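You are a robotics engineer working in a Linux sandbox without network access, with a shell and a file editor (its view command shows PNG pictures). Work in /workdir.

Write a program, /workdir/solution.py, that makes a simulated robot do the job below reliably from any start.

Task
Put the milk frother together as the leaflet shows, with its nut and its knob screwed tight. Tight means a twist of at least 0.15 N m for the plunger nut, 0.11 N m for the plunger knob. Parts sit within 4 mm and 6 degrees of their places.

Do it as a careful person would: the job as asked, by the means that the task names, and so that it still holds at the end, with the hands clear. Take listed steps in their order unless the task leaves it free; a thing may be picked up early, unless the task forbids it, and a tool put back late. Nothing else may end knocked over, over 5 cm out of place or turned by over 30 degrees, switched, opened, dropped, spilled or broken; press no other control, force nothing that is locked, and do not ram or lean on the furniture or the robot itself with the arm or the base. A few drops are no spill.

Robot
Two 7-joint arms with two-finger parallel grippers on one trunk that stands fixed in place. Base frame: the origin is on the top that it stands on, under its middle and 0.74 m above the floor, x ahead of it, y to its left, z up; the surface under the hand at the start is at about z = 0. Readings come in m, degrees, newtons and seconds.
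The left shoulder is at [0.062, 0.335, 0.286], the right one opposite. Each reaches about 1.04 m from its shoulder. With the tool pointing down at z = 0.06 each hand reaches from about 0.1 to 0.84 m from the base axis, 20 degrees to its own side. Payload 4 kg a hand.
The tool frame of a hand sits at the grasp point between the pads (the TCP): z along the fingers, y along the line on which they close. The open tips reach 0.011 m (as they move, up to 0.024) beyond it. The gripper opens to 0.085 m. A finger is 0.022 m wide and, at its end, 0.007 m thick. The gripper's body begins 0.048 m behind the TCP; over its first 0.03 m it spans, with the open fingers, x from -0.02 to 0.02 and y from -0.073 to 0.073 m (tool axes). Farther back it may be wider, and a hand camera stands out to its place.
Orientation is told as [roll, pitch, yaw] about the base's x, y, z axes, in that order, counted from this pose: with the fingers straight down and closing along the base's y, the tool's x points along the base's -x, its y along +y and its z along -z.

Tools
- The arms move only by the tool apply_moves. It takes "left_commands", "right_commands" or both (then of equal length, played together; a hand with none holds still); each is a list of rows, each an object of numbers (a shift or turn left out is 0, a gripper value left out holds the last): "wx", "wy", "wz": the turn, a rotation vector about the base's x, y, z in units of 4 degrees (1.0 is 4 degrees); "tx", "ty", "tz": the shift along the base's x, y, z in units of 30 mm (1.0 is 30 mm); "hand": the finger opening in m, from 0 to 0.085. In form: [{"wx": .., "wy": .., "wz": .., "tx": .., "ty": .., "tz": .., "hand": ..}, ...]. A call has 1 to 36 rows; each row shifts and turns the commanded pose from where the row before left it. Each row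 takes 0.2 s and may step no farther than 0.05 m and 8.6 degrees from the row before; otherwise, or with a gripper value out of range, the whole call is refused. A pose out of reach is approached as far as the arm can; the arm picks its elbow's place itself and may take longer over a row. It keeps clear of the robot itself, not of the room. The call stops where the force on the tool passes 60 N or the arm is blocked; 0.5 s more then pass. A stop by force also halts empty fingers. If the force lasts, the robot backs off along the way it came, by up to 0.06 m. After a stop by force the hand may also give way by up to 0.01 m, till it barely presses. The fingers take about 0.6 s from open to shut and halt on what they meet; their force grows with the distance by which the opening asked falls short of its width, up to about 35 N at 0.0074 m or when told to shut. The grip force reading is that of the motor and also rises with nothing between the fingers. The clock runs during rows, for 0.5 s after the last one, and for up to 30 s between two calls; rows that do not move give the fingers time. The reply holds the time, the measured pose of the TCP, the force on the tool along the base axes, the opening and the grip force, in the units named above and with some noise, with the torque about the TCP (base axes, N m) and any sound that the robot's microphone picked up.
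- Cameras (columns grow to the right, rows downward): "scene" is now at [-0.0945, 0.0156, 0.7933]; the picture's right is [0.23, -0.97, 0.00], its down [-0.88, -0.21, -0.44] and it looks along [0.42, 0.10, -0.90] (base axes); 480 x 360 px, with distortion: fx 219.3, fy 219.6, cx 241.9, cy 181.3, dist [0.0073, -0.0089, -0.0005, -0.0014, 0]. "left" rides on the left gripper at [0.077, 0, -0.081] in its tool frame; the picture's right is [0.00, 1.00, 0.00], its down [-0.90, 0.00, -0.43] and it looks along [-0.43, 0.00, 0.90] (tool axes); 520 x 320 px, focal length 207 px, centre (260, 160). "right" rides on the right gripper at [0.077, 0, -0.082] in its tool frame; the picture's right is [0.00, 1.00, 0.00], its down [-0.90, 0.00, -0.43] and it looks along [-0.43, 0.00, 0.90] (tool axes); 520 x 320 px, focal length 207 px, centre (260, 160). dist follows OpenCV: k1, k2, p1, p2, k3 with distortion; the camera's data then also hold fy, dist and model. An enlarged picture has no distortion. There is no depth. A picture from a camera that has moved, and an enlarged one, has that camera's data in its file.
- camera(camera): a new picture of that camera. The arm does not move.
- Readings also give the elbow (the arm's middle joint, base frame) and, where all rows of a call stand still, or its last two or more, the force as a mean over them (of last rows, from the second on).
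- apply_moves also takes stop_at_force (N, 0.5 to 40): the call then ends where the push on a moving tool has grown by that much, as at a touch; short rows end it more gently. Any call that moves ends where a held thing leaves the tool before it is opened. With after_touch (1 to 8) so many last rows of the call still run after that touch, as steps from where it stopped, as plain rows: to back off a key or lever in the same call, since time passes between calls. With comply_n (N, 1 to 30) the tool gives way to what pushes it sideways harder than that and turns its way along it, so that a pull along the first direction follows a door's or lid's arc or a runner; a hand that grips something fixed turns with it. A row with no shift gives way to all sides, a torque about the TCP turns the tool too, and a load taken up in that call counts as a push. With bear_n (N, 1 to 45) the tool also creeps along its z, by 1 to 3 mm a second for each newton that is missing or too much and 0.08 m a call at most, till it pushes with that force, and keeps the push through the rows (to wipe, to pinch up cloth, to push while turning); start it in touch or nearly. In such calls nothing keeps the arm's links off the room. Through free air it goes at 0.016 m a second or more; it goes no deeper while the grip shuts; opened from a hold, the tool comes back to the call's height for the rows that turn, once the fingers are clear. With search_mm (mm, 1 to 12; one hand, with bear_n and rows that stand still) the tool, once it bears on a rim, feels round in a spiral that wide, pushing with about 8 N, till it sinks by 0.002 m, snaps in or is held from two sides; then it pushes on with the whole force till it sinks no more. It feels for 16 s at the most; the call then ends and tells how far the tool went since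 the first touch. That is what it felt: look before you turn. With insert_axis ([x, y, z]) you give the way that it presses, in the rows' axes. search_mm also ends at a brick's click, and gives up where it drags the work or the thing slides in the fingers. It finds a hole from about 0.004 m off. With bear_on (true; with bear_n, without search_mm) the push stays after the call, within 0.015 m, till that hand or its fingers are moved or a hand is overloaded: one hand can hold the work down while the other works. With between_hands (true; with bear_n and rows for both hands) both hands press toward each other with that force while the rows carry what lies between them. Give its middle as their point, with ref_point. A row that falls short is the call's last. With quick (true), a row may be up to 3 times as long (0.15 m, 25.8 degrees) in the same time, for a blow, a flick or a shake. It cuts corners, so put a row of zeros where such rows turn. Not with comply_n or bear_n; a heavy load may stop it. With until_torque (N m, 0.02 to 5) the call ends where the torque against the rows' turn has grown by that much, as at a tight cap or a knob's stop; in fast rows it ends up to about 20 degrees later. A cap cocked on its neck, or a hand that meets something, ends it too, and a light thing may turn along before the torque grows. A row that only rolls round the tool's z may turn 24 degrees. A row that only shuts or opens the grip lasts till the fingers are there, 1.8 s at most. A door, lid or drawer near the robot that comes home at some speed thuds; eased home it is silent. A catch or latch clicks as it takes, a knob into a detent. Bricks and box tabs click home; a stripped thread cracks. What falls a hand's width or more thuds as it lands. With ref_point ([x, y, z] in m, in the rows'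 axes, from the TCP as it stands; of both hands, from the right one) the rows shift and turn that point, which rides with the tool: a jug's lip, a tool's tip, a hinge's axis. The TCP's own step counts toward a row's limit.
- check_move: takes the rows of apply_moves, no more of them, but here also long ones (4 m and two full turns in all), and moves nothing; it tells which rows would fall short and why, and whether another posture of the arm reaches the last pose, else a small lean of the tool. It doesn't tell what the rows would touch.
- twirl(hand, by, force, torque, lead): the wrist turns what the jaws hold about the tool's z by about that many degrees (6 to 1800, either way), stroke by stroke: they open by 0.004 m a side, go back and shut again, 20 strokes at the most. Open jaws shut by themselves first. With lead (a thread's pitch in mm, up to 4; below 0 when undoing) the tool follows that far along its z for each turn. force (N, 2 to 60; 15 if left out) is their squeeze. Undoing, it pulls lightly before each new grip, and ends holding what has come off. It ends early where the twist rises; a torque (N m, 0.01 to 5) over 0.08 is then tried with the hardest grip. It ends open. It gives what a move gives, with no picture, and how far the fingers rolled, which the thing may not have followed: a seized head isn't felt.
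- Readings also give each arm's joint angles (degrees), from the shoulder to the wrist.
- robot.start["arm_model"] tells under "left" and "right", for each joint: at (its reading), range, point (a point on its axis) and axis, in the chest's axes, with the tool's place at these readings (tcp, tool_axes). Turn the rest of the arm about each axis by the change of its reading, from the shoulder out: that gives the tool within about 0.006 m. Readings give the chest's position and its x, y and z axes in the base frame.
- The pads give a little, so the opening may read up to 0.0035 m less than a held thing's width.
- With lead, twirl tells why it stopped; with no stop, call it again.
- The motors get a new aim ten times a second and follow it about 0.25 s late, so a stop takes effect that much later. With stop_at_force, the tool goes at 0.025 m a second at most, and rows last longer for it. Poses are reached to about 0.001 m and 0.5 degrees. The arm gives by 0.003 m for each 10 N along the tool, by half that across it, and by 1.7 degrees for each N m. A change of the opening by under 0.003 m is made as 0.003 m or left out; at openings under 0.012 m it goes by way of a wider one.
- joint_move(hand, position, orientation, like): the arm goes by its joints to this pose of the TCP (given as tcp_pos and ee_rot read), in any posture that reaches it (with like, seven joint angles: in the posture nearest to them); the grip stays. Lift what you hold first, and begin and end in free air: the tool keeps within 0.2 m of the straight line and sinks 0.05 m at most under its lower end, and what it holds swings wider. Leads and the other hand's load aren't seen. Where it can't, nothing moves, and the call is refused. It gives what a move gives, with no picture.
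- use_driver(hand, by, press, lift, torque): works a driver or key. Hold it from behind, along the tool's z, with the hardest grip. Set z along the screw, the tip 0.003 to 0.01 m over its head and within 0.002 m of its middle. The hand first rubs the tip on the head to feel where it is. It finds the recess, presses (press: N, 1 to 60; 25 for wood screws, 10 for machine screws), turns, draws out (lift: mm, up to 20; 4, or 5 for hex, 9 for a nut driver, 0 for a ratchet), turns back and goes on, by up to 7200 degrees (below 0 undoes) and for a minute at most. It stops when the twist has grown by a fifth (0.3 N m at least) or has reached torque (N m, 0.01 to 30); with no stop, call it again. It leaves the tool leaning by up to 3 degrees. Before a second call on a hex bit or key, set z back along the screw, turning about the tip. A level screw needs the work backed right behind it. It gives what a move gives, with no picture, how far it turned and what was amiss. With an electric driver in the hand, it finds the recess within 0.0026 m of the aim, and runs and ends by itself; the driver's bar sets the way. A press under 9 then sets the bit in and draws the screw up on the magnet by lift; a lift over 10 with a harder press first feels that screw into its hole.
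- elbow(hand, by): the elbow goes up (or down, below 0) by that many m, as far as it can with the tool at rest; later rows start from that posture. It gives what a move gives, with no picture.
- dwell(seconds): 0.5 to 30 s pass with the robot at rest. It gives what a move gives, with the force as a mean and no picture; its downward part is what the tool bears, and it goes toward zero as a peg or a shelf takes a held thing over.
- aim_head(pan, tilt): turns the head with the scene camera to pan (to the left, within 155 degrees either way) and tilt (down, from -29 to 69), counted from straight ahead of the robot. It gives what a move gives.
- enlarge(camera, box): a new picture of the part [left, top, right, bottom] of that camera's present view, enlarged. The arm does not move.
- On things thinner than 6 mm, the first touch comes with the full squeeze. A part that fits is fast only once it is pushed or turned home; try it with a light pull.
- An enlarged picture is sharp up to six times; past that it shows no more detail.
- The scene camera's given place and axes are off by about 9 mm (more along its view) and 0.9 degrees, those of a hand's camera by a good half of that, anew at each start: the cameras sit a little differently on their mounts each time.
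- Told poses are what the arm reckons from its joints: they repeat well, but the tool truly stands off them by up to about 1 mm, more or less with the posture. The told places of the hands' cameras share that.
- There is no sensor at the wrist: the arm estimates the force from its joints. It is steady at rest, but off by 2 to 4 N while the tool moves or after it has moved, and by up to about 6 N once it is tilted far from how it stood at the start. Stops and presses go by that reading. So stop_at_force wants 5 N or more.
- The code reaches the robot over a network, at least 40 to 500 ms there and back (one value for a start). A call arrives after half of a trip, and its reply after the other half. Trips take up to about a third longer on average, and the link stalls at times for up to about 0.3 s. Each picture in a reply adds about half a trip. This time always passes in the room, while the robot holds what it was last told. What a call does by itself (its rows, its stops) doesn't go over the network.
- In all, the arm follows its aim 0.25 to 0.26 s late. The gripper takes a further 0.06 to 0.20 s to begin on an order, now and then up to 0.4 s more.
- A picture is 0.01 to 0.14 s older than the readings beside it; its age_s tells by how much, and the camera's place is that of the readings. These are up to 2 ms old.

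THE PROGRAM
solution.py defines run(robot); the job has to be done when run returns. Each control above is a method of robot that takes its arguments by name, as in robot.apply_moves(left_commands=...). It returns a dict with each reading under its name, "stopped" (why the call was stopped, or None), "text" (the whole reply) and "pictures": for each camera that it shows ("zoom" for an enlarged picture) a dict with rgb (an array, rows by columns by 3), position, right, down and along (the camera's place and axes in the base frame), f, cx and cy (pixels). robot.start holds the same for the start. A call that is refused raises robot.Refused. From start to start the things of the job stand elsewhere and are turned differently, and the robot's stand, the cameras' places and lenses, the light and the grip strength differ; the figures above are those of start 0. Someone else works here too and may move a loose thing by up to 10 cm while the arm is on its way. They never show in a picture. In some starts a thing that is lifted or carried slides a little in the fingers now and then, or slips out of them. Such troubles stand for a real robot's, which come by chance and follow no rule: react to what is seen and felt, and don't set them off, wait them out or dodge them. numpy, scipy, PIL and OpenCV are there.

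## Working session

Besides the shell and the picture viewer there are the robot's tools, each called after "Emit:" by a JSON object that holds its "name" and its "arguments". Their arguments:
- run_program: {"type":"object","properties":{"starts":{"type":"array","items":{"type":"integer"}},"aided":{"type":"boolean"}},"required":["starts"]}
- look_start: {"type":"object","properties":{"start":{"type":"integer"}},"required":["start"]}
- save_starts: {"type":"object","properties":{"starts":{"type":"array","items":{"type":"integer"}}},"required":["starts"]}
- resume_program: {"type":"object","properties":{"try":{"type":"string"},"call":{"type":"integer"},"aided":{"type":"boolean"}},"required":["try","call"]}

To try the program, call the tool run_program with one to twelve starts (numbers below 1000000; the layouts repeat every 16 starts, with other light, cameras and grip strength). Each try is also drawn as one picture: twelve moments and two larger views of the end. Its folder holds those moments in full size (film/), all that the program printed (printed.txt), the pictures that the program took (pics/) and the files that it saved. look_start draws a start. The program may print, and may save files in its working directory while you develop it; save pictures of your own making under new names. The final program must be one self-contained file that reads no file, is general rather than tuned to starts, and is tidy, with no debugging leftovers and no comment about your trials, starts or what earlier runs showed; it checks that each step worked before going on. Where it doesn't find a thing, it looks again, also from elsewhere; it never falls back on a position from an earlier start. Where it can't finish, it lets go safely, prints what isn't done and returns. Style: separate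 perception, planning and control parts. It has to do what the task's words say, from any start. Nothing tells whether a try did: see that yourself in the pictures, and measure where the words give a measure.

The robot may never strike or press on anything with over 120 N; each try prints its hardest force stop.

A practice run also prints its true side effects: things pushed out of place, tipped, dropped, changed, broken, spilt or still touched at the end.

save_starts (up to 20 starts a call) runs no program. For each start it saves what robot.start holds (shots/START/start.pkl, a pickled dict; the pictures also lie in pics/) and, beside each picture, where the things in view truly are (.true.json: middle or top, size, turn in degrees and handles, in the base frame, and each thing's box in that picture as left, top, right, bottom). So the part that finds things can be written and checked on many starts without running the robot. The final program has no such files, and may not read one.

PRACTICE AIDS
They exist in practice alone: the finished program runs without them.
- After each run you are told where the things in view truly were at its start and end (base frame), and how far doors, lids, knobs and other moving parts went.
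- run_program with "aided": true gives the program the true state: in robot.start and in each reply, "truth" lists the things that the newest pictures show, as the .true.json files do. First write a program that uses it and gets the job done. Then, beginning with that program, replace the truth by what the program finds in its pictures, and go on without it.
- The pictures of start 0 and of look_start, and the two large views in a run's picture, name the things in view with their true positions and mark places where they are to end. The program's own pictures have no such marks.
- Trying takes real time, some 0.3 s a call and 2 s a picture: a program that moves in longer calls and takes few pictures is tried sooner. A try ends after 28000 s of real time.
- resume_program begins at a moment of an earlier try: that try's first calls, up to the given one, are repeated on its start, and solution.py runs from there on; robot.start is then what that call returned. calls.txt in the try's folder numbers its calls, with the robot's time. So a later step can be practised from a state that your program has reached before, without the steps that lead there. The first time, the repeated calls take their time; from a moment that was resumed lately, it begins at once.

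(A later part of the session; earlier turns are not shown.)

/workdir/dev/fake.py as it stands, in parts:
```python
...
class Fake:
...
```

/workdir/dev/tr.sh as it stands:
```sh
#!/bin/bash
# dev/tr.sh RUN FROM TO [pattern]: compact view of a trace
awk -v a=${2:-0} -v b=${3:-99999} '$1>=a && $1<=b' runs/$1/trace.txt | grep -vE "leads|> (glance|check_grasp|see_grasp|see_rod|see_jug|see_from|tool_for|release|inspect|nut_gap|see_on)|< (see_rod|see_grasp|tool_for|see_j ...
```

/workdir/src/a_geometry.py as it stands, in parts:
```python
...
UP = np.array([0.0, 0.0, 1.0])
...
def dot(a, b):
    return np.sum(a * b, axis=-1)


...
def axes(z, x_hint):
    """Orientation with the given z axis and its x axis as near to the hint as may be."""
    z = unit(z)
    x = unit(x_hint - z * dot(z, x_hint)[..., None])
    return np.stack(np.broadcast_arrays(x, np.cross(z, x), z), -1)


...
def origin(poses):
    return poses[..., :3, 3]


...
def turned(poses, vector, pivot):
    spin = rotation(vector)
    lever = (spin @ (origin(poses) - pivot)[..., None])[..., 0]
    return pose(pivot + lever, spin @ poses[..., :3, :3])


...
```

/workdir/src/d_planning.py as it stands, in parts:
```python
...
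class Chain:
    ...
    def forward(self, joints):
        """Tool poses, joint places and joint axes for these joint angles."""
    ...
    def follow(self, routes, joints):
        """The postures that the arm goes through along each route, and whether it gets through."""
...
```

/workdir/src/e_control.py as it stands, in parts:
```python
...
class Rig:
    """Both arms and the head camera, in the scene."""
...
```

View /workdir/dev/m.png

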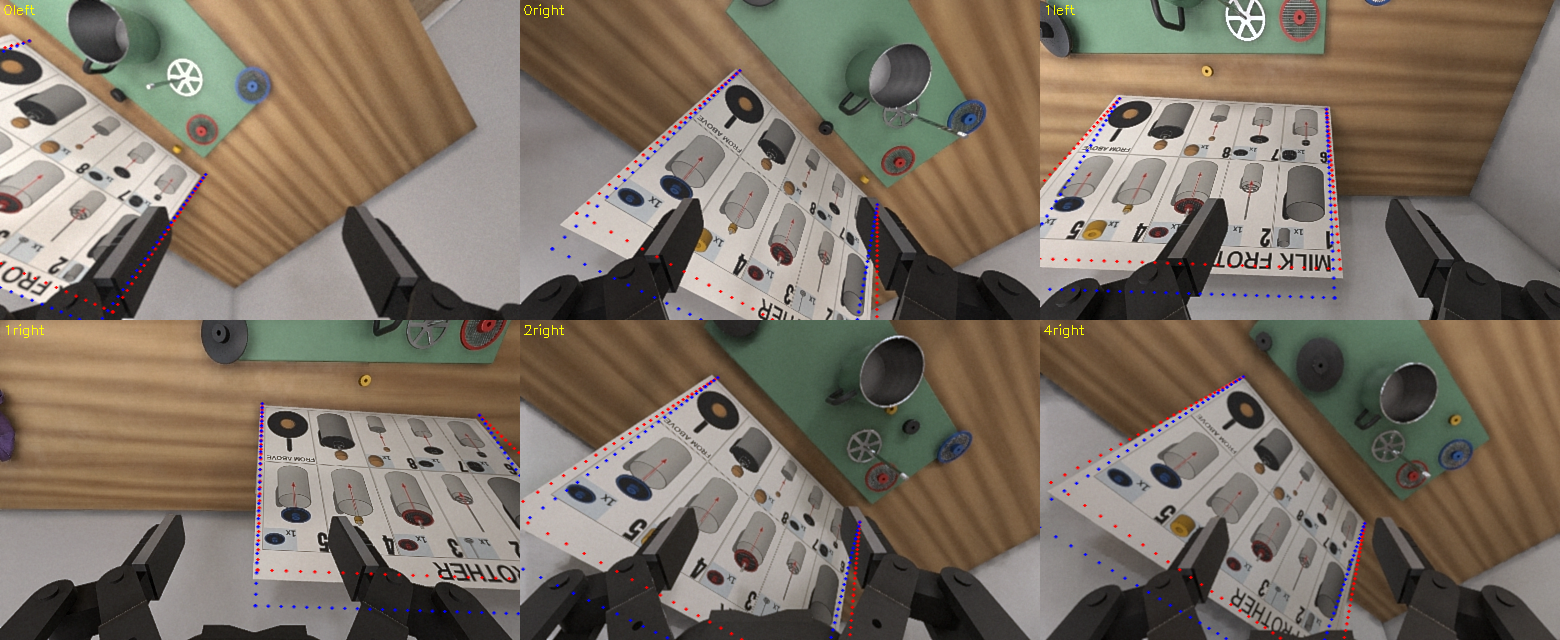

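View /workdir/runs/027_start3/fits0.jpg

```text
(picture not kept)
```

View /workdir/runs/027_start3/fits1.jpg

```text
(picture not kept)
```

```bash
cd /workdir && dev/tr.sh 027_start4 120 999 | grep -v "truth" | tail -22 | cut -c1-170; grep leads runs/027_start4/trace.txt | tail -3 | cut -c1-400; cat > /tmp/k1.py <<'EOF'
exec(open('/workdir/dev/ld.py').read())
sys.path.insert(0,'/workdir/dev'); import fake
F=fake.Fake(3); rig=Rig(F)
for side,q,turn in (('left',[1,4,1,111,0,66,-120],-281.8),('left',[-10,14,-12,123,5,43,156],324),('left',[-8,14,-10,123,4,43,129],324),('right',[51,25,-6,92,3,63,32],45)):
    ch=rig.arms[side].chain; q=np.array(q,float); T=ch.forward(q)[0]
    R=turned(T,np.linspace(0,turn,40)[:,None]*UP,origin(T))
    p,ok=ch.follow(R,q); print(side,p[-1].round(),dot(ch.axes[6],ch.tool[:3,2]))
EOF
python /tmp/k1.py
```

```text
 131 222.9 > attempt put the nut on the rod .
 131 222.9 > onto_rod nut
 131 222.9 > pick nut
 131 222.9 > approach nut (left, right)
 131 222.9 start reach the nut Plan(left 2 [18 28 0 82 -0 70 -108])
 132 228.0  swing left [527.5 180.3 240] tilt 180.0 | at [527.5 180.8 239.8] tilt 179.9 open 0.0321 grip 0.0 F [-2.1 0.6 1.4] q [17 28 -0 82 0 70 -108]
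 133 229.2  grip left 0.0456 | at [527.3 180.5 240] tilt 179.9 open 0.0461 grip 0.0 F [-1.4 1.4 1.5] q [18 28 -0 82 0 70 -108]
 134 229.2 > visit [-86.7 24.7 0] 0.24
 134 229.2 < rest right array(340, 4) -> Plan(right 2 [10 -4 0 112 0 72 110]) cpu 0.2
 134 229.2 start make room Plan(right 2 [10 -4 0 112 0 72 110])
 135 234.2  swing right [325.9 -282.8 300] tilt 180.0 | at [325.6 -283.1 299.9] tilt 179.9 open 0.0181 grip 0.0 F [-1.3 0.3 -0.1] q [12 -4 2 112 0 72 110]
 135 234.2 start look round Plan(left 39 [103 -1 0 121 -0 60 -133])
 136 238.8  swing left [-0.1 74.7 240] tilt 180.0 | at [0.1 74.7 239.9] tilt 179.8 open 0.0461 grip 0.1 F [0.8 1.8 0] q [88 -1 -14 121 -0 60 -132]
 137 238.8 < visit -> left cpu 0.7
 138 238.8 > doubt nut
 138 238.8 > visit [-201.7 -170.3 0] 0.24
 138 238.8 < rest left array(340, 4) -> Plan(left 5 [10 -4 0 112 -0 72 -70]) cpu 0.3
 138 238.8 start make room Plan(left 5 [10 -4 0 112 -0 72 -70])
 139 247.4  swing left [325.9 283.4 300] tilt 180.0 | at [326.2 283.6 299.8] tilt 179.7 open 0.0461 grip 0.0 F [-0.2 0.3 1] q [8 -4 -1 112 -0 72 -69]
 139 247.4 start look round Plan(right 32 [135 -6 0 126 0 61 -135])
 140 260.6  swing right [-101.7 -170.3 240] tilt 180.0 | at [-101.6 -169.9 239.4] tilt 179.8 open 0.0181 grip 0.1 F [-0.2 1.4 1.5] q [130 -6 -5 126 -0 60 -134]
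 141 260.6 Traceback (most recent call last):
 110  188.9              leads {'jug': [(1.0, [316, 148])], 'fine sieve': [(0.97, [438, 322]), (0.49, [438, 322])], 'nut': [(0.58, [528, 180]), (0.48, [380, 180])], 'lid': [(0.94, [272, 34]), (0.47, [276, 22])], 'knob': [(0.68, [127, -81]), (0.31, [506, 314])]}
 134  229.2              leads {'jug': [(1.0, [316, 148])], 'nut': [(0.44, [-87, 25]), (0.41, [422, 16])], 'lid': [(0.47, [272, 34]), (0.33, [-79, -1])], 'knob': [(0.68, [127, -81]), (0.31, [506, 314])]}
 137  238.8                leads {'jug': [(1.0, [316, 148]), (0.12, [-72, 4])], 'nut': [(0.75, [-276, 46]), (0.58, [-202, -170])], 'lid': [(0.5, [44, -50]), (0.47, [272, 34])], 'knob': [(0.52, [136, -80]), (0.34, [127, -81])]}
left [-11.   4. -11. 111.  -0.  65. 162.] 1.0000020049969898
left [  46.   19.   58.  125.  -22.   46. -136.] 1.0000020049969898
left [  48.   20.   61.  125.  -24.   47. -162.] 1.0000020049969898
right [ 44.  26. -17.  92.   8.  63.  72.] -1.0000000849989963
```

```bash
cd /workdir && wc -l src/*.py && cat src/a_geometry.py src/b_parts.py src/c1_find.py
```

```text
  134 src/a_geometry.py
   88 src/b_parts.py
  161 src/c1_find.py
  112 src/c2_fit.py
   36 src/c3_jug.py
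   59 src/c4_places.py
  405 src/d_planning.py
  208 src/e_control.py
  220 src/f_lookout.py
  355 src/g_job.py
 1778 total
"""Put a milk frother together as its leaflet shows.

Order of work: plunger into the jug; coarse sieve, spacer, fine sieve and nut onto its rod; the nut
screwed tight (for this the plunger comes out of the jug and goes back in); lid; knob screwed tight.

The file has five parts: geometry, perception, planning, control and the job itself.
Lengths are in metres, angles in degrees and forces in newtons. A pose is a 4 x 4 matrix in the
base frame. Functions on poses and points take whole arrays of them.
"""
from contextlib import contextmanager
from dataclasses import dataclass, replace
from functools import cached_property

import cv2
import numpy as np
from scipy.optimize import least_squares
from scipy.spatial import ConvexHull
from scipy.spatial.transform import Rotation

# ======================================================================================
# Geometry
# ======================================================================================

UP = np.array([0.0, 0.0, 1.0])
FLAT = np.array([1.0, 1.0, 0.0])
TOOL_DOWN = np.diag([-1.0, 1.0, -1.0])


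class Trouble(Exception):
    """A step did not work."""


def length(v):
    return np.linalg.norm(v, axis=-1)


def unit(v):
    v = np.asarray(v, float)
    return v / (length(v)[..., None] + 1e-12)


def dot(a, b):
    return np.sum(a * b, axis=-1)


def angle(a, b):
    return np.degrees(np.arccos(np.clip(dot(unit(a), unit(b)), -1, 1)))


def heading(azimuth):
    a = np.radians(azimuth)
    return np.stack([np.cos(a), np.sin(a), np.zeros_like(a)], -1)


def rotation(vector):
    """Rotation matrices from rotation vectors in degrees."""
    vector = np.asarray(vector, float)
    matrices = Rotation.from_rotvec(vector.reshape(-1, 3), degrees=True).as_matrix()
    return matrices.reshape(vector.shape + (3,))


def turn_between(start, end):
    """Rotation vectors, in degrees and base axes, that take one orientation to another."""
    change = end[..., :3, :3] @ np.swapaxes(start[..., :3, :3], -1, -2)
    vectors = Rotation.from_matrix(change.reshape(-1, 3, 3)).as_rotvec(degrees=True)
    return vectors.reshape(change.shape[:-1])


def axes(z, x_hint):
    """Orientation with the given z axis and its x axis as near to the hint as may be."""
    z = unit(z)
    x = unit(x_hint - z * dot(z, x_hint)[..., None])
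    return np.stack(np.broadcast_arrays(x, np.cross(z, x), z), -1)


def axes_round(z):
    """Some orientation with the given z axis."""
    return axes(z, np.eye(3)[np.argmin(np.abs(z))])


def pose(position, orientation):
    position = np.asarray(position, float)
    result = np.zeros(np.broadcast_shapes(position.shape[:-1], orientation.shape[:-2]) + (4, 4))
    result[..., :3, :3], result[..., :3, 3], result[..., 3, 3] = orientation, position, 1
    return result


def upright(position):
    return pose(position, np.eye(3))


def origin(poses):
    return poses[..., :3, 3]


def carry(poses, points):
    """Base-frame places of points that are given in the frame of each pose."""
    return np.asarray(points) @ np.swapaxes(poses[..., :3, :3], -1, -2) + origin(poses)[..., None, :]


def shifted(poses, shift):
    return pose(origin(poses) + shift, poses[..., :3, :3])


def backed(poses, distance):
    """Tool poses drawn back along the fingers."""
    return shifted(poses, -distance * poses[..., :3, 2])


def turned(poses, vector, pivot):
    spin = rotation(vector)
    lever = (spin @ (origin(poses) - pivot)[..., None])[..., 0]
    return pose(pivot + lever, spin @ poses[..., :3, :3])


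def between(start, end, count):
    """Evenly spaced poses after `start` up to `end`, along a new axis before the matrices."""
    share = np.arange(1, count + 1)[:, None] / count
    positions = origin(start)[..., None, :] + share * (origin(end) - origin(start))[..., None, :]
    spin = rotation(share * turn_between(start, end)[..., None, :])
    return pose(positions, spin @ start[..., None, :3, :3])


def route(*stations, step=0.03, turn=8.0):
    """Poses in short steps through the stations, the first station included."""
    stations = np.broadcast_arrays(*stations)
    legs = [stations[0][..., None, :, :]]
    for start, end in zip(stations, stations[1:]):
        steps = max(length(origin(end) - origin(start)).max() / step,
                    length(turn_between(start, end)).max() / turn)
        legs.append(between(start, end, max(1, int(np.ceil(steps)))))
    return np.concatenate(legs, -3)


# The parts. Each has its own frame: the origin in the middle of its underside, z along its bore.

JUG, PLUNGER, COARSE, SPACER = 'jug', 'plunger', 'coarse sieve', 'spacer'
FINE, NUT, LID, KNOB = 'fine sieve', 'nut', 'lid', 'knob'
LOADED = 'plunger with its sieves'


@dataclass(frozen=True)
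class Part:
    drums: tuple            # cylinders that hold it: radius, bottom, top
    rings: tuple            # what tells it from afar: kind of surface, radius, height, whether it is there
    middle: float           # the height at which those rings place it
    profile: tuple          # its outline from the bottom up: radius, height
    marks: tuple            # circles on its faces: radius, height, which way the face looks
    grip: float = 0.0       # height of the middle of the stretch that the pads take
    reach: float = 0.0      # how far the fingertips may go below that
    width: float = 0.0      # its width there
    disc: float = 0.0       # top of the disc that the fingertips stay above
    lean: float = 4.0       # how far the hand may lean from its axis to fit it
    tilts: tuple = ()       # at which it may come to rest, other than upright
    reversible: bool = False

    @property
    def radius(self):
        return max(drum[0] for drum in self.drums)

    @property
    def height(self):
        return max(drum[2] for drum in self.drums)


def sieve(colour):
    return Part(drums=((0.034, 0, 0.004), (0.010, 0.004, 0.011)),
                rings=((colour, 0.031, 0.004, True), (colour, 0.006, 0.010, True), (colour, 0.042, 0, False)),
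                middle=0.004, profile=((0.0338, 0), (0.0338, 0.0034), (0.0098, 0.0034), (0.0098, 0.0107)),
                marks=((0.0288, 0.0034, 1), (0.0032, 0.011, 1)), grip=0.0075, reach=0.0025, width=0.020, disc=0.004,
                lean=37, tilts=(14,))


def collar(colour, radius, height, chamfer, reach):
    return Part(drums=((radius, 0, height),),
                rings=((colour, 0.6 * radius, height / 2, True), ('ground', radius + 0.009, height / 2, True)),
                middle=height / 2,
                profile=((radius - chamfer, 0), (radius, chamfer), (radius, height - chamfer), (radius - chamfer, height)),
                marks=((0.0033, 0, -1), (0.0033, height, 1)),
                grip=height / 2, reach=reach, width=2 * radius, lean=37, tilts=(20, 40, 65, 90), reversible=True)


PARTS = {
    JUG: Part(drums=((0.039, 0, 0.105),),
              rings=(('grey', 0.018, 0.105, True), ('grey', 0.033, 0.105, True), ('gleam', 0.0385, 0.105, True),
                     ('gleam', 0.032, 0.105, False), ('ground', 0.046, 0.105, True)),
              middle=0.105, profile=(), marks=((0.039, 0.105, 1), (0.037, 0.105, 1))),
    PLUNGER: Part(drums=((0.033, 0, 0.004), (0.003, 0.004, 0.150)),
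                  rings=(('grey', 0.031, 0.004, True), ('gleam', 0.031, 0.004, True), ('grey', 0.004, 0.004, True),
                         ('ground', 0.022, 0.004, True), ('ground', 0.039, 0.004, True)),
                  middle=0.004, profile=((0.0327, 0), (0.0327, 0.003)), marks=((0.02885, 0.003, 1),),
                  grip=0.136, reach=0.014, width=0.006, lean=25),
    LOADED: Part(drums=((0.034, 0, 0.030), (0.013, 0.030, 0.057), (0.003, 0.057, 0.150)),
                 rings=(('blue', 0.031, 0.029, True), ('blue', 0.042, 0.029, False), ('blue', 0.006, 0.029, False)),
                 middle=0.029, profile=((0.0338, 0.026), (0.0338, 0.0294)), marks=((0.0288, 0.0294, 1),),
                 grip=0.136, reach=0.014, width=0.006, lean=12),
    COARSE: sieve('red'),
    SPACER: collar('yellow', 0.009, 0.011, chamfer=0.0006, reach=0.0035),
    FINE: sieve('blue'),
    NUT: collar('black', 0.0128, 0.014, chamfer=0.001, reach=0.0045),
    LID: Part(drums=((0.036, 0, 0.008), (0.041, 0.008, 0.011), (0.012, 0.011, 0.027)),
              rings=(('black', 0.012, 0.011, True), ('black', 0.024, 0.011, True), ('black', 0.034, 0.011, True),
                     ('gleam', 0.042, 0.011, False), ('ground', 0.048, 0.011, True)),
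              middle=0.011, profile=((0.041, 0.008), (0.041, 0.0108), (0.0117, 0.0145), (0.0117, 0.0265)),
              marks=((0.0038, 0.027, 1),), grip=0.021, reach=0.0055, width=0.024, disc=0.0145, lean=37, tilts=(14,)),
    KNOB: Part(drums=((0.015, 0, 0.026),), rings=(('wood', 0.004, 0.011, True), ('wood', 0.010, 0.011, True)),
               middle=0.012,
               profile=((0.009, 0), (0.0135, 0.0048), (0.015, 0.012), (0.0135, 0.020), (0.0085, 0.0248), (0.0005, 0.026)),
               marks=((0.0033, 0, -1),), grip=0.012, reach=0.008, width=0.030, tilts=(47, 78, 101, 136, 172)),
}
ROD_END = Part(drums=((0.003, 0.138, 0.150),), rings=(), middle=0.150,
               profile=((0.003, 0.138), (0.003, 0.148), (0.002, 0.150)), marks=())
ROD_LENGTH = 0.150
SEATS = {COARSE: 0.004, SPACER: 0.015, FINE: 0.026, NUT: 0.037, LID: 0.093, KNOB: 0.139}     # up the plunger
NUT_THREAD = 0.006          # how far above its seat the nut meets its thread
BOARD_TOP = 0.010
JUG_FLOOR = 0.004
RIM_RADIUS = 0.03847
RIM_HEIGHT = 0.105
HANDLE = (0.056, 0.022, 0.015, 0.100)       # distance from the jug's axis, radius, bottom, top


# ======================================================================================
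# Perception
# ======================================================================================

# Colours, as the logarithms of red over green and of blue over green.
HUES = {'grey': (0.04, -0.01), 'green': (-0.19, -0.20), 'wood': (0.25, -0.33),
        'red': (0.62, -0.03), 'yellow': (0.28, -0.85), 'blue': (-0.25, 0.36)}
CELL = 0.002                # of the maps that show the table from above


def hues(rgb):
    logs = np.log(rgb + 4)
    return logs[..., ::2] - logs[..., 1:2]


def white_balanced(rgb):
    """The picture without its colour cast; most of any picture is grey, green or wood."""
    off = hues(cv2.blur(rgb, (5, 5))[::6, ::6]).reshape(-1, 1, 2) - np.float32(list(HUES.values())[:3])
    red, blue = np.median(off[np.arange(len(off)), length(off).argmin(1)], 0)
    return rgb * np.exp(np.float32([-red, 0, -blue]))


class View:
    """A picture with its camera."""

    def __init__(self, picture, mount=np.eye(4)):
        self.told = pose(picture['position'], axes(picture['along'], picture['right']))
        self.camera = self.told @ mount
        self.rgb = white_balanced(np.asarray(picture['rgb'], np.float32))
        self.focal, self.centre = picture['f'], np.array([picture['cx'], picture['cy']])
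        self.size = np.array(self.rgb.shape[1::-1])
        self.blurs = {}

    @property
    def eye(self):
        return origin(self.camera)

    def project(self, points):
        local = (points - self.eye) @ self.camera[:3, :3]
        return self.centre + self.focal * local[..., :2] / np.maximum(local[..., 2:], 1e-3)

    def shows(self, points):
        pixels = self.project(points)
        return ((pixels > 1) & (pixels < self.size - 2)).all(-1)

    def sample(self, image, points, outside=cv2.BORDER_CONSTANT):
        """The values of an image of this view at points in space."""
        pixels = self.project(points).reshape(-1, 2).astype(np.float32)
        padded = np.resize(pixels, (len(pixels) // 1024 + 1, 1024, 2))
        values = cv2.remap(image, padded, None, cv2.INTER_LINEAR, borderMode=outside)
        return values.reshape(-1, *image.shape[2:])[:len(pixels)].reshape(points.shape[:-1] + image.shape[2:])

    def blurred(self, width):
        width = max(0.8, round(float(width) * 2) / 2)
        if width not in self.blurs:
            self.blurs[width] = cv2.GaussianBlur(self.rgb, (0, 0), width)
        return self.blurs[width]

    def slide(self, point, height):
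        """The point at that height which is seen in the same place."""
        return self.eye + (point - self.eye) * ((height - self.eye[2]) / (point[..., 2] - self.eye[2]))[..., None]

    @cached_property
    def kinds(self):
        """For each kind of surface, how much each pixel looks like it (0 to 1)."""
        logs = np.log(self.blurred(0.8) + 4)
        nearness = -np.sum((hues(self.blurred(0.8))[..., None, :] - np.float32(list(HUES.values()))) ** 2, -1) / 0.02
        shares = np.exp(nearness - nearness.max(-1, keepdims=True))
        kinds = dict(zip(HUES, np.moveaxis(shares / shares.sum(-1, keepdims=True), -1, 0).copy()))
        kinds['ground'] = kinds['green'] + kinds['wood']
        light = logs.max(-1)
        usual = np.average(light, weights=kinds['ground'] + 1e-6)
        kinds['black'] = kinds['grey'] * np.clip((usual - light - 0.05) / 0.3, 0, 1)
        lines = cv2.morphologyEx(logs.min(-1), cv2.MORPH_TOPHAT, np.ones((9, 9), np.uint8))
        kinds['gleam'] = cv2.dilate(np.clip(lines / 0.25, 0, 1), np.ones((2, 2), np.uint8))
        return {kind: np.float32(image) for kind, image in kinds.items()}


def table_grid(middle, half_width, frame=np.eye(3)):
    steps = np.arange(-half_width, half_width, CELL)
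    return middle * FLAT + steps[:, None, None] * frame[:, 0] + steps[None, :, None] * frame[:, 1]


def ring_mean(image, radius):
    size = int(radius / CELL) + 2
    rows, columns = np.mgrid[-size:size + 1, -size:size + 1]
    ring = np.clip(1 - np.abs(np.hypot(rows, columns) - radius / CELL), 0, None)
    return cv2.filter2D(image, -1, np.float32(ring / ring.sum()), borderType=cv2.BORDER_CONSTANT)


def roundness(view, centres, radius):
    """How well the picture shows the outline of a ball at each of these places."""
    sight = np.swapaxes(axes(centres - view.eye, view.camera[:3, 0]), -1, -2)
    outward, along = (heading(np.arange(start, start + 360, 18)) @ sight for start in (0, 90))
    outline, contrasts = centres[..., None, :] + radius * outward, []
    for way in (outward, along):
        before, after = (view.sample(view.blurred(0.8), outline + step * way, cv2.BORDER_REPLICATE)
                         for step in (-0.0013, 0.0013))
        contrasts.append(length(after - before) / (before.mean(-1) + 20))
    across, along = contrasts
    return np.mean((across - along) / (across + along + 0.05), -1)


def sightings(view, name, grid):
    """Where on the table a part may be, as (score, the middle of the part), best first."""
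    part, scores = PARTS[name], np.ones(grid.shape[:2], np.float32)
    for kind, radius, height, wanted in part.rings:
        seen = view.sample(view.kinds[kind], grid + (height + BOARD_TOP / 2) * UP)
        share = np.clip(ring_mean(seen, radius), 0, 1)
        scores *= share if wanted else 1 - share
    middles = grid + (part.middle + BOARD_TOP / 2) * UP
    if name == KNOB:
        scores[scores < 0.4] = 0
        scores[scores > 0] *= roundness(view, middles[scores > 0], part.radius)
    smooth = cv2.GaussianBlur(scores, (0, 0), 1.5) if part.reversible else scores
    peaks = np.argwhere((smooth == cv2.dilate(smooth, np.ones((15, 15), np.uint8))) & (scores > 0.03))
    found = [(float(scores[row, column]), middles[row, column]) for row, column in peaks]
    return sorted(found, key=lambda sighting: -sighting[0])[:8]


class Board:
    """The green board: x along it, y towards the back of the table."""

    def __init__(self, view):
        grid = table_grid(np.array([0.35, 0.0, 0.0]), 0.7) + BOARD_TOP * UP
        green = cv2.morphologyEx(np.uint8(view.sample(view.kinds['green'], grid) > 0.5),
                                 cv2.MORPH_OPEN, np.ones((9, 9), np.uint8))
        count, labels, stats, _ = cv2.connectedComponentsWithStats(cv2.dilate(green, np.ones((21, 21), np.uint8)))
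        if count < 2:
            raise Trouble('the board is not in view')
        points = grid[(labels == 1 + stats[1:, cv2.CC_STAT_AREA].argmax()) & (green > 0)] * FLAT
        frames = rotation(np.arange(-180, 0, 0.5)[:, None] * UP)
        low, high = np.percentile(points[::5] @ frames, (0.3, 99.7), axis=1)
        spans = (high - low)[:, :2]
        best = np.argmin(spans.prod(-1) + (spans[:, 0] < spans[:, 1]))
        self.place = pose(frames[best] @ (low + high)[best] / 2, frames[best])
        self.half_size = spans[best] / 2


class Backdrop:
    """Where the free table ends behind the board: at the leaflet's foot, or else at the wall."""

    HALF_WIDTH = 0.6

    def __init__(self, view, board):
        self.place = board.place
        grid = table_grid(origin(board.place), self.HALF_WIDTH, board.place[:3, :3])
        covered = cv2.medianBlur(np.uint8(view.sample(1 - view.kinds['ground'], grid) > 0.5), 25)
        self.bare = grid[::5, ::5][covered[::5, ::5] == 0]
        covered = cv2.morphologyEx(covered, cv2.MORPH_OPEN, np.ones((55, 21), np.uint8))
        behind = np.arange(covered.shape[1]) * CELL - self.HALF_WIDTH
        feet = np.where(covered & (behind > board.half_size[1]), behind, self.HALF_WIDTH).min(1)
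        self.feet = cv2.erode(feet[None], np.ones((1, 41), np.uint8))[0]

    def depth(self, points):
        """How far points are behind that line."""
        local = (points[..., :3] - origin(self.place)) @ self.place[:3, :2]
        return local[..., 1] - np.interp((local[..., 0] + self.HALF_WIDTH) / CELL,
                                         np.arange(len(self.feet)), self.feet)
```

```bash
cd /workdir && cat src/c2_fit.py src/c3_jug.py src/c4_places.py
```

```text
def outline(part, places, eye):
    """Points on a part's edges as seen from the eye, the way across each edge, and which are in sight."""
    eyes = carry(np.linalg.inv(places), [eye])
    corners = np.array(part.profile).reshape(-1, 2)
    sides = unit(np.diff(corners, axis=0)[:, ::-1] * [1, -1])
    faces = np.r_[[(0, -1)], sides, [(0, 1)]]
    circles = [(*corner, below, above) for corner, below, above in zip(corners, faces, faces[1:])]
    circles += [(radius, height, np.array([0, way]), np.array([1, way])) for radius, height, way in part.marks]
    points, tangents, seen = [], [], []
    for index, (radius, height, below, above) in enumerate(circles):
        out = heading(np.linspace(0, 360, 24 if radius < 0.006 else 48, endpoint=False))
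        ring = radius * out + height * UP
        first, second = (dot(unit(eyes - ring), face[0] * out + face[1] * UP) for face in (below, above))
        if index >= len(corners):
            visible = first > 0.2
        else:
            convex = below[0] * above[1] - below[1] * above[0] > 0
            crease = (np.minimum(first, second) > 0.15) & (dot(below, above) < 0.72)
            visible = crease | (convex & (first * second < 0))
        points.append(np.broadcast_to(ring, visible.shape + (3,)))
        tangents.append(np.broadcast_to(np.cross(UP, out), visible.shape + (3,)))
        seen.append(visible)

    # Each side also shows two straight edges, where the line of sight grazes it.
    bearing = np.degrees(np.arctan2(eyes[..., 1], eyes[..., 0]))
    for low, high, side in zip(corners, corners[1:], sides):
        count = int(min(10, 12 * length(high - low) / corners[:, 0].max()))
        if side[0] < 0.3 or count == 0:
            continue
        cosine = (dot(low, side) - side[1] * eyes[..., 2]) / (side[0] * length(eyes[..., :2]) + 1e-9)
        out = heading(bearing + np.repeat([-1, 1], count) * np.degrees(np.arccos(np.clip(cosine, -1, 1))))
        radius, height = np.tile(np.linspace(low, high, count + 2)[1:-1], (2, 1)).T
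        points.append(radius[:, None] * out + height[:, None] * UP)
        tangents.append((high - low)[0] * out + (high - low)[1] * UP)
        seen.append(np.broadcast_to((np.abs(cosine) < 1) & (np.abs(unit(eyes)[..., 2]) < 0.97), out.shape[:-1]))
    points = carry(places, np.concatenate(points, -2))
    tangents = np.concatenate(tangents, -2) @ np.swapaxes(places[..., :3, :3], -1, -2)
    return points, unit(np.cross(tangents, points - eye)), np.concatenate(seen, -1)


def edges(view, points, normals, reach):
    """How far along its normal the edge near each point lies, and how clear it is (0 to 1)."""
    pixel = np.median(length(points - view.eye)) / view.focal
    step = max(reach / 8, 0.7 * pixel)
    count = int(np.ceil(reach / step)) + 2
    offsets = np.arange(-count, count + 1) * step
    lines = view.sample(view.blurred(0.7 * step / pixel),
                        points[..., None, :] + offsets[:, None] * normals[..., None, :], cv2.BORDER_REPLICATE)
    slopes = length(lines[..., 2:, :] - lines[..., :-2, :]) / (lines.mean((-1, -2))[..., None] + 20)
    tops = (slopes[..., 1:-1] >= slopes[..., 2:]) & (slopes[..., 1:-1] >= slopes[..., :-2])
    clearness = tops * slopes[..., 1:-1] / (slopes[..., 1:-1] + 0.1)
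    best = np.argmax(clearness * (1 - 0.4 * (offsets[2:-2] / offsets[-3]) ** 2), -1)[..., None]
    before, peak, after = (np.take_along_axis(slopes, best + shift, -1)[..., 0] for shift in range(3))
    fraction = np.clip((after - before) / (2 * (2 * peak - before - after) + 1e-9), -0.5, 0.5)
    return offsets[2:-2][best[..., 0]] + step * fraction, np.take_along_axis(clearness, best, -1)[..., 0], pixel


def robust_solution(rows, misses, weights, scale, prior, wanted):
    """Least squares that heeds misses far beyond the scale little, drawn toward `wanted` by the prior."""
    change = np.zeros(wanted.shape)
    for widen in (4, 2, 1, 1):
        left = misses - (rows @ change[..., None])[..., 0]
        heeded = np.swapaxes(rows * (weights / (1 + (left / (widen * scale)) ** 2) ** 2)[..., None], -1, -2)
        heeded /= 10 * scale ** 2
        change = np.linalg.solve(heeded @ rows + prior,
                                 heeded @ misses[..., None] + prior @ wanted[..., None])[..., 0]
    return change


def fit(views, part, guesses, play, tilt, reach=0.003, hidden=None):
    """Fit a part's outline to the pictures, from each of the guesses.

    `play` is how far its middle may well be off along x, y and z, `tilt` how far its axis may.
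    Returns the places and, for each, how much of the outline the pictures bear out (0 to 1).
    """
    prior = np.diag(np.r_[play, np.full(3, np.radians(tilt))] ** -2.0)
    places = guesses
    for reach in reach * np.array([1, 1, 0.6, 0.4, 0.25, 0.15, 0.1, 0.1]):
        middles = carry(places, [part.middle * UP])
        rows, misses, weights, seens, nearness = [], [], [], [], []
        for view in views:
            points, normals, seen = outline(part, places, view.eye)
            seen = seen & view.shows(points) & (True if hidden is None else ~hidden(points))
            miss, clearness, pixel = edges(view, points, normals, reach)
            rows.append(np.concatenate([normals, np.cross(points - middles, normals)], -1))
            misses.append(miss), seens.append(seen), weights.append(seen * clearness)
            nearness.append(np.exp(-(miss / max(0.00025, pixel)) ** 2 / 2))
        rows = np.concatenate(rows, -2)
        misses, weights, seens, nearness = (np.concatenate(a, -1) for a in (misses, weights, seens, nearness))
        back = np.concatenate([(carry(guesses, [part.middle * UP]) - middles)[..., 0, :],
                               np.radians(turn_between(places, guesses))], -1)
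        change = robust_solution(rows, misses, weights, max(reach / 4, 0.0002), prior, back)
        places = shifted(turned(places, np.degrees(change[..., 3:]), middles[..., 0, :]), change[..., :3])
    return places, np.sum(weights * nearness, -1) / np.maximum(seens.sum(-1), 30)


def lowest(part, axis):
    """The height of a part's lowest point over its origin, with its axis as given."""
    radius, height = np.array(part.profile + ((part.drums[0][0], 0),) * (part.radius > 0.02)).T
    return np.min(axis[..., 2:] * height - length(axis * FLAT)[..., None] * radius, -1)


def ways_to_lie(name, view, middle):
    """The ways in which a part that is seen there may lie, on the table and on the board."""
    part = PARTS[name]
    turns = np.array([0 * UP] + [tilt * heading(bearing) for tilt in part.tilts for bearing in range(0, 360, 30)])
    frames = np.repeat(rotation(turns), 2, 0)
    axis = frames[..., 2]
    heights = np.tile([0, BOARD_TOP], len(turns)) - lowest(part, axis) + part.middle * axis[:, 2]
    return pose(view.slide(middle, heights) - part.middle * axis, frames)


def rim_points(view, middle):
    """Points on the bright line of the jug's rim, whose middle is seen near that place."""
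    points = middle + np.arange(0.032, 0.045, 0.00015)[:, None] * heading(np.arange(0, 360, 3))[:, None]
    colours = cv2.GaussianBlur(view.sample(view.blurred(0.8), points), (13, 1), 2)
    light = 2 * np.log(colours.min(-1) + 4) - np.log(colours.max(-1) + 4)
    ridge = light[:, 8:-8] - np.maximum(light[:, :-16], light[:, 16:])
    return points[np.arange(len(points)), ridge.argmax(1) + 8][ridge.max(1) > 0.05]


def fit_rim(views, middles, mount_play):
    """The camera's mount, the middle of the rim, and the share of the rim that each view bears out."""
    height = middles[0][2]
    sights = [(rim_points(view, middle) - view.eye) @ view.camera[:3, :3] for view, middle in zip(views, middles)]

    def misses(values):
        for view, sight in zip(views, sights):
            camera = view.camera @ pose(values[:3] / 1000, rotation(values[3:6]))
            rays = sight @ camera[:3, :3].T
            hits = origin(camera) + rays * (height - camera[2, 3]) / rays[:, 2:]
            yield (length(hits[:, :2] - values[6:] / 1000) - RIM_RADIUS) / 0.0002

    values = np.r_[np.zeros(6), 1000 * np.mean(middles, 0)[:2]]
    for loss in ('soft_l1', 'cauchy'):
        values = least_squares(lambda v: np.concatenate([*misses(v), v[:6] / mount_play]), values, loss=loss).x
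    shares = [np.sum(np.abs(miss) < 2) / 120 for miss in misses(values)]
    return pose(values[:3] / 1000, rotation(values[3:6])), np.r_[values[6:] / 1000, height], min(shares)


def handle_bearing(views, foot):
    """The direction in which the black handle stands out from a jug with its foot at that place."""
    bearings = np.arange(0, 360, 3)
    points = foot + 0.092 * UP + np.arange(0.046, 0.072, 0.002)[:, None] * heading(bearings)[:, None]
    black = sum(view.sample(view.kinds['black'], points).mean(1) for view in views)
    return bearings[np.argmax(2 * black - np.roll(black, 6) - np.roll(black, -6))]


def lying_place(view, name, middle):
    """How a part lies that is seen at that place, and how well the picture bears that out."""
    part = PARTS[name]
    for _ in range(2):
        guesses = ways_to_lie(name, view, middle)
        places, scores = fit([view], part, guesses, (0.003, 0.003, 0.002), 12)
        scores = scores - 0.03 * (angle(places[:, :3, 2], UP) > 3) * (name == KNOB)
        place = places[np.argmax(scores)]
        middle = carry(place, [part.middle * UP])[0]
    if part.reversible and place[2, 2] < 0:
        place = turned(place, 180 * place[:3, 0], middle)
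    if angle(place[:3, 2], UP) < 2.5:
        ground = BOARD_TOP * (origin(place)[2] > BOARD_TOP / 2)
        if abs(origin(place)[2] - ground) < 0.004:
            place = upright(view.slide(middle, ground + part.middle) - part.middle * UP)
    return place, scores.max()


def behind_fingers(tool, opening, eye):
    """A test of which points the fingers hide from the eye."""
    def hidden(points):
        local = (points - origin(tool)) @ tool[:3, :3]
        way = unit((eye - points) @ tool[:3, :3])
        x, y, z = np.moveaxis(local[..., None, :] + np.arange(0, 0.06, 0.003)[:, None] * way[..., None, :], -1, 0)
        half_width = np.where(z > -0.012, PAD_HALF_WIDTH + 0.0015, 0.022)
        return ((np.abs(x) < half_width) & (np.abs(y) > opening / 2 - 0.0008) & (z < FINGERTIP + 0.001)).any(-1)
    return hidden


def behind_wall(jug, eye):
    """A test of which points in the jug its wall hides from the eye."""
    def hidden(points):
        share = (jug[2] + RIM_HEIGHT - eye[2]) / (points[..., 2:] - eye[2])
        return (length((eye + share * (points - eye) - jug) * FLAT) > RIM_RADIUS - 0.002) & (share[..., 0] < 1)
    return hidden


def held_place(view, part, place, tool, opening):
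    """Where a held part is that may have slid or swung between the pads, and how sure that is."""
    x, y, z = tool[:3, :3].T
    slides = np.array([across * x + along * z for across in (0, -0.004, 0.004) for along in (0, -0.003, 0.004)])
    hidden, found = behind_fingers(tool, opening, view.eye), []
    for swings, tilt, doubt in (([0], 0.2, 0), ([0, -3, 3, -8, 8, -16, 16, -30, 30], 6, 0.04)):
        swung = turned(place, np.outer(swings, y), carry(place, [part.grip * UP])[0])
        guesses = shifted(swung[:, None], slides).reshape(-1, 4, 4)
        places, scores = fit([view], part, guesses, (0.002,) * 3, tilt, 0.0025, hidden)
        found.append((places[np.argmax(scores)], scores.max() - doubt))
    return max(found, key=lambda result: result[1])


def standing_place(views, part, foot, across, along, hidden=None):
    """Where an upright part is that may be so far from `foot` across and along its axis, and how sure that is."""
    sideways, upward = (np.arange(-spread, spread + 1e-6, 0.002) for spread in (across, along))
    guesses = upright(foot + np.array([(x, y, z) for x in sideways for y in sideways for z in upward]))
    play = np.clip((across, across, along), 0.0001, 0.002)
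    places, scores = fit(views, part, guesses, play, 0.3, 0.0015, hidden)
    return origin(places[np.argmax(scores)]), scores.max()
```

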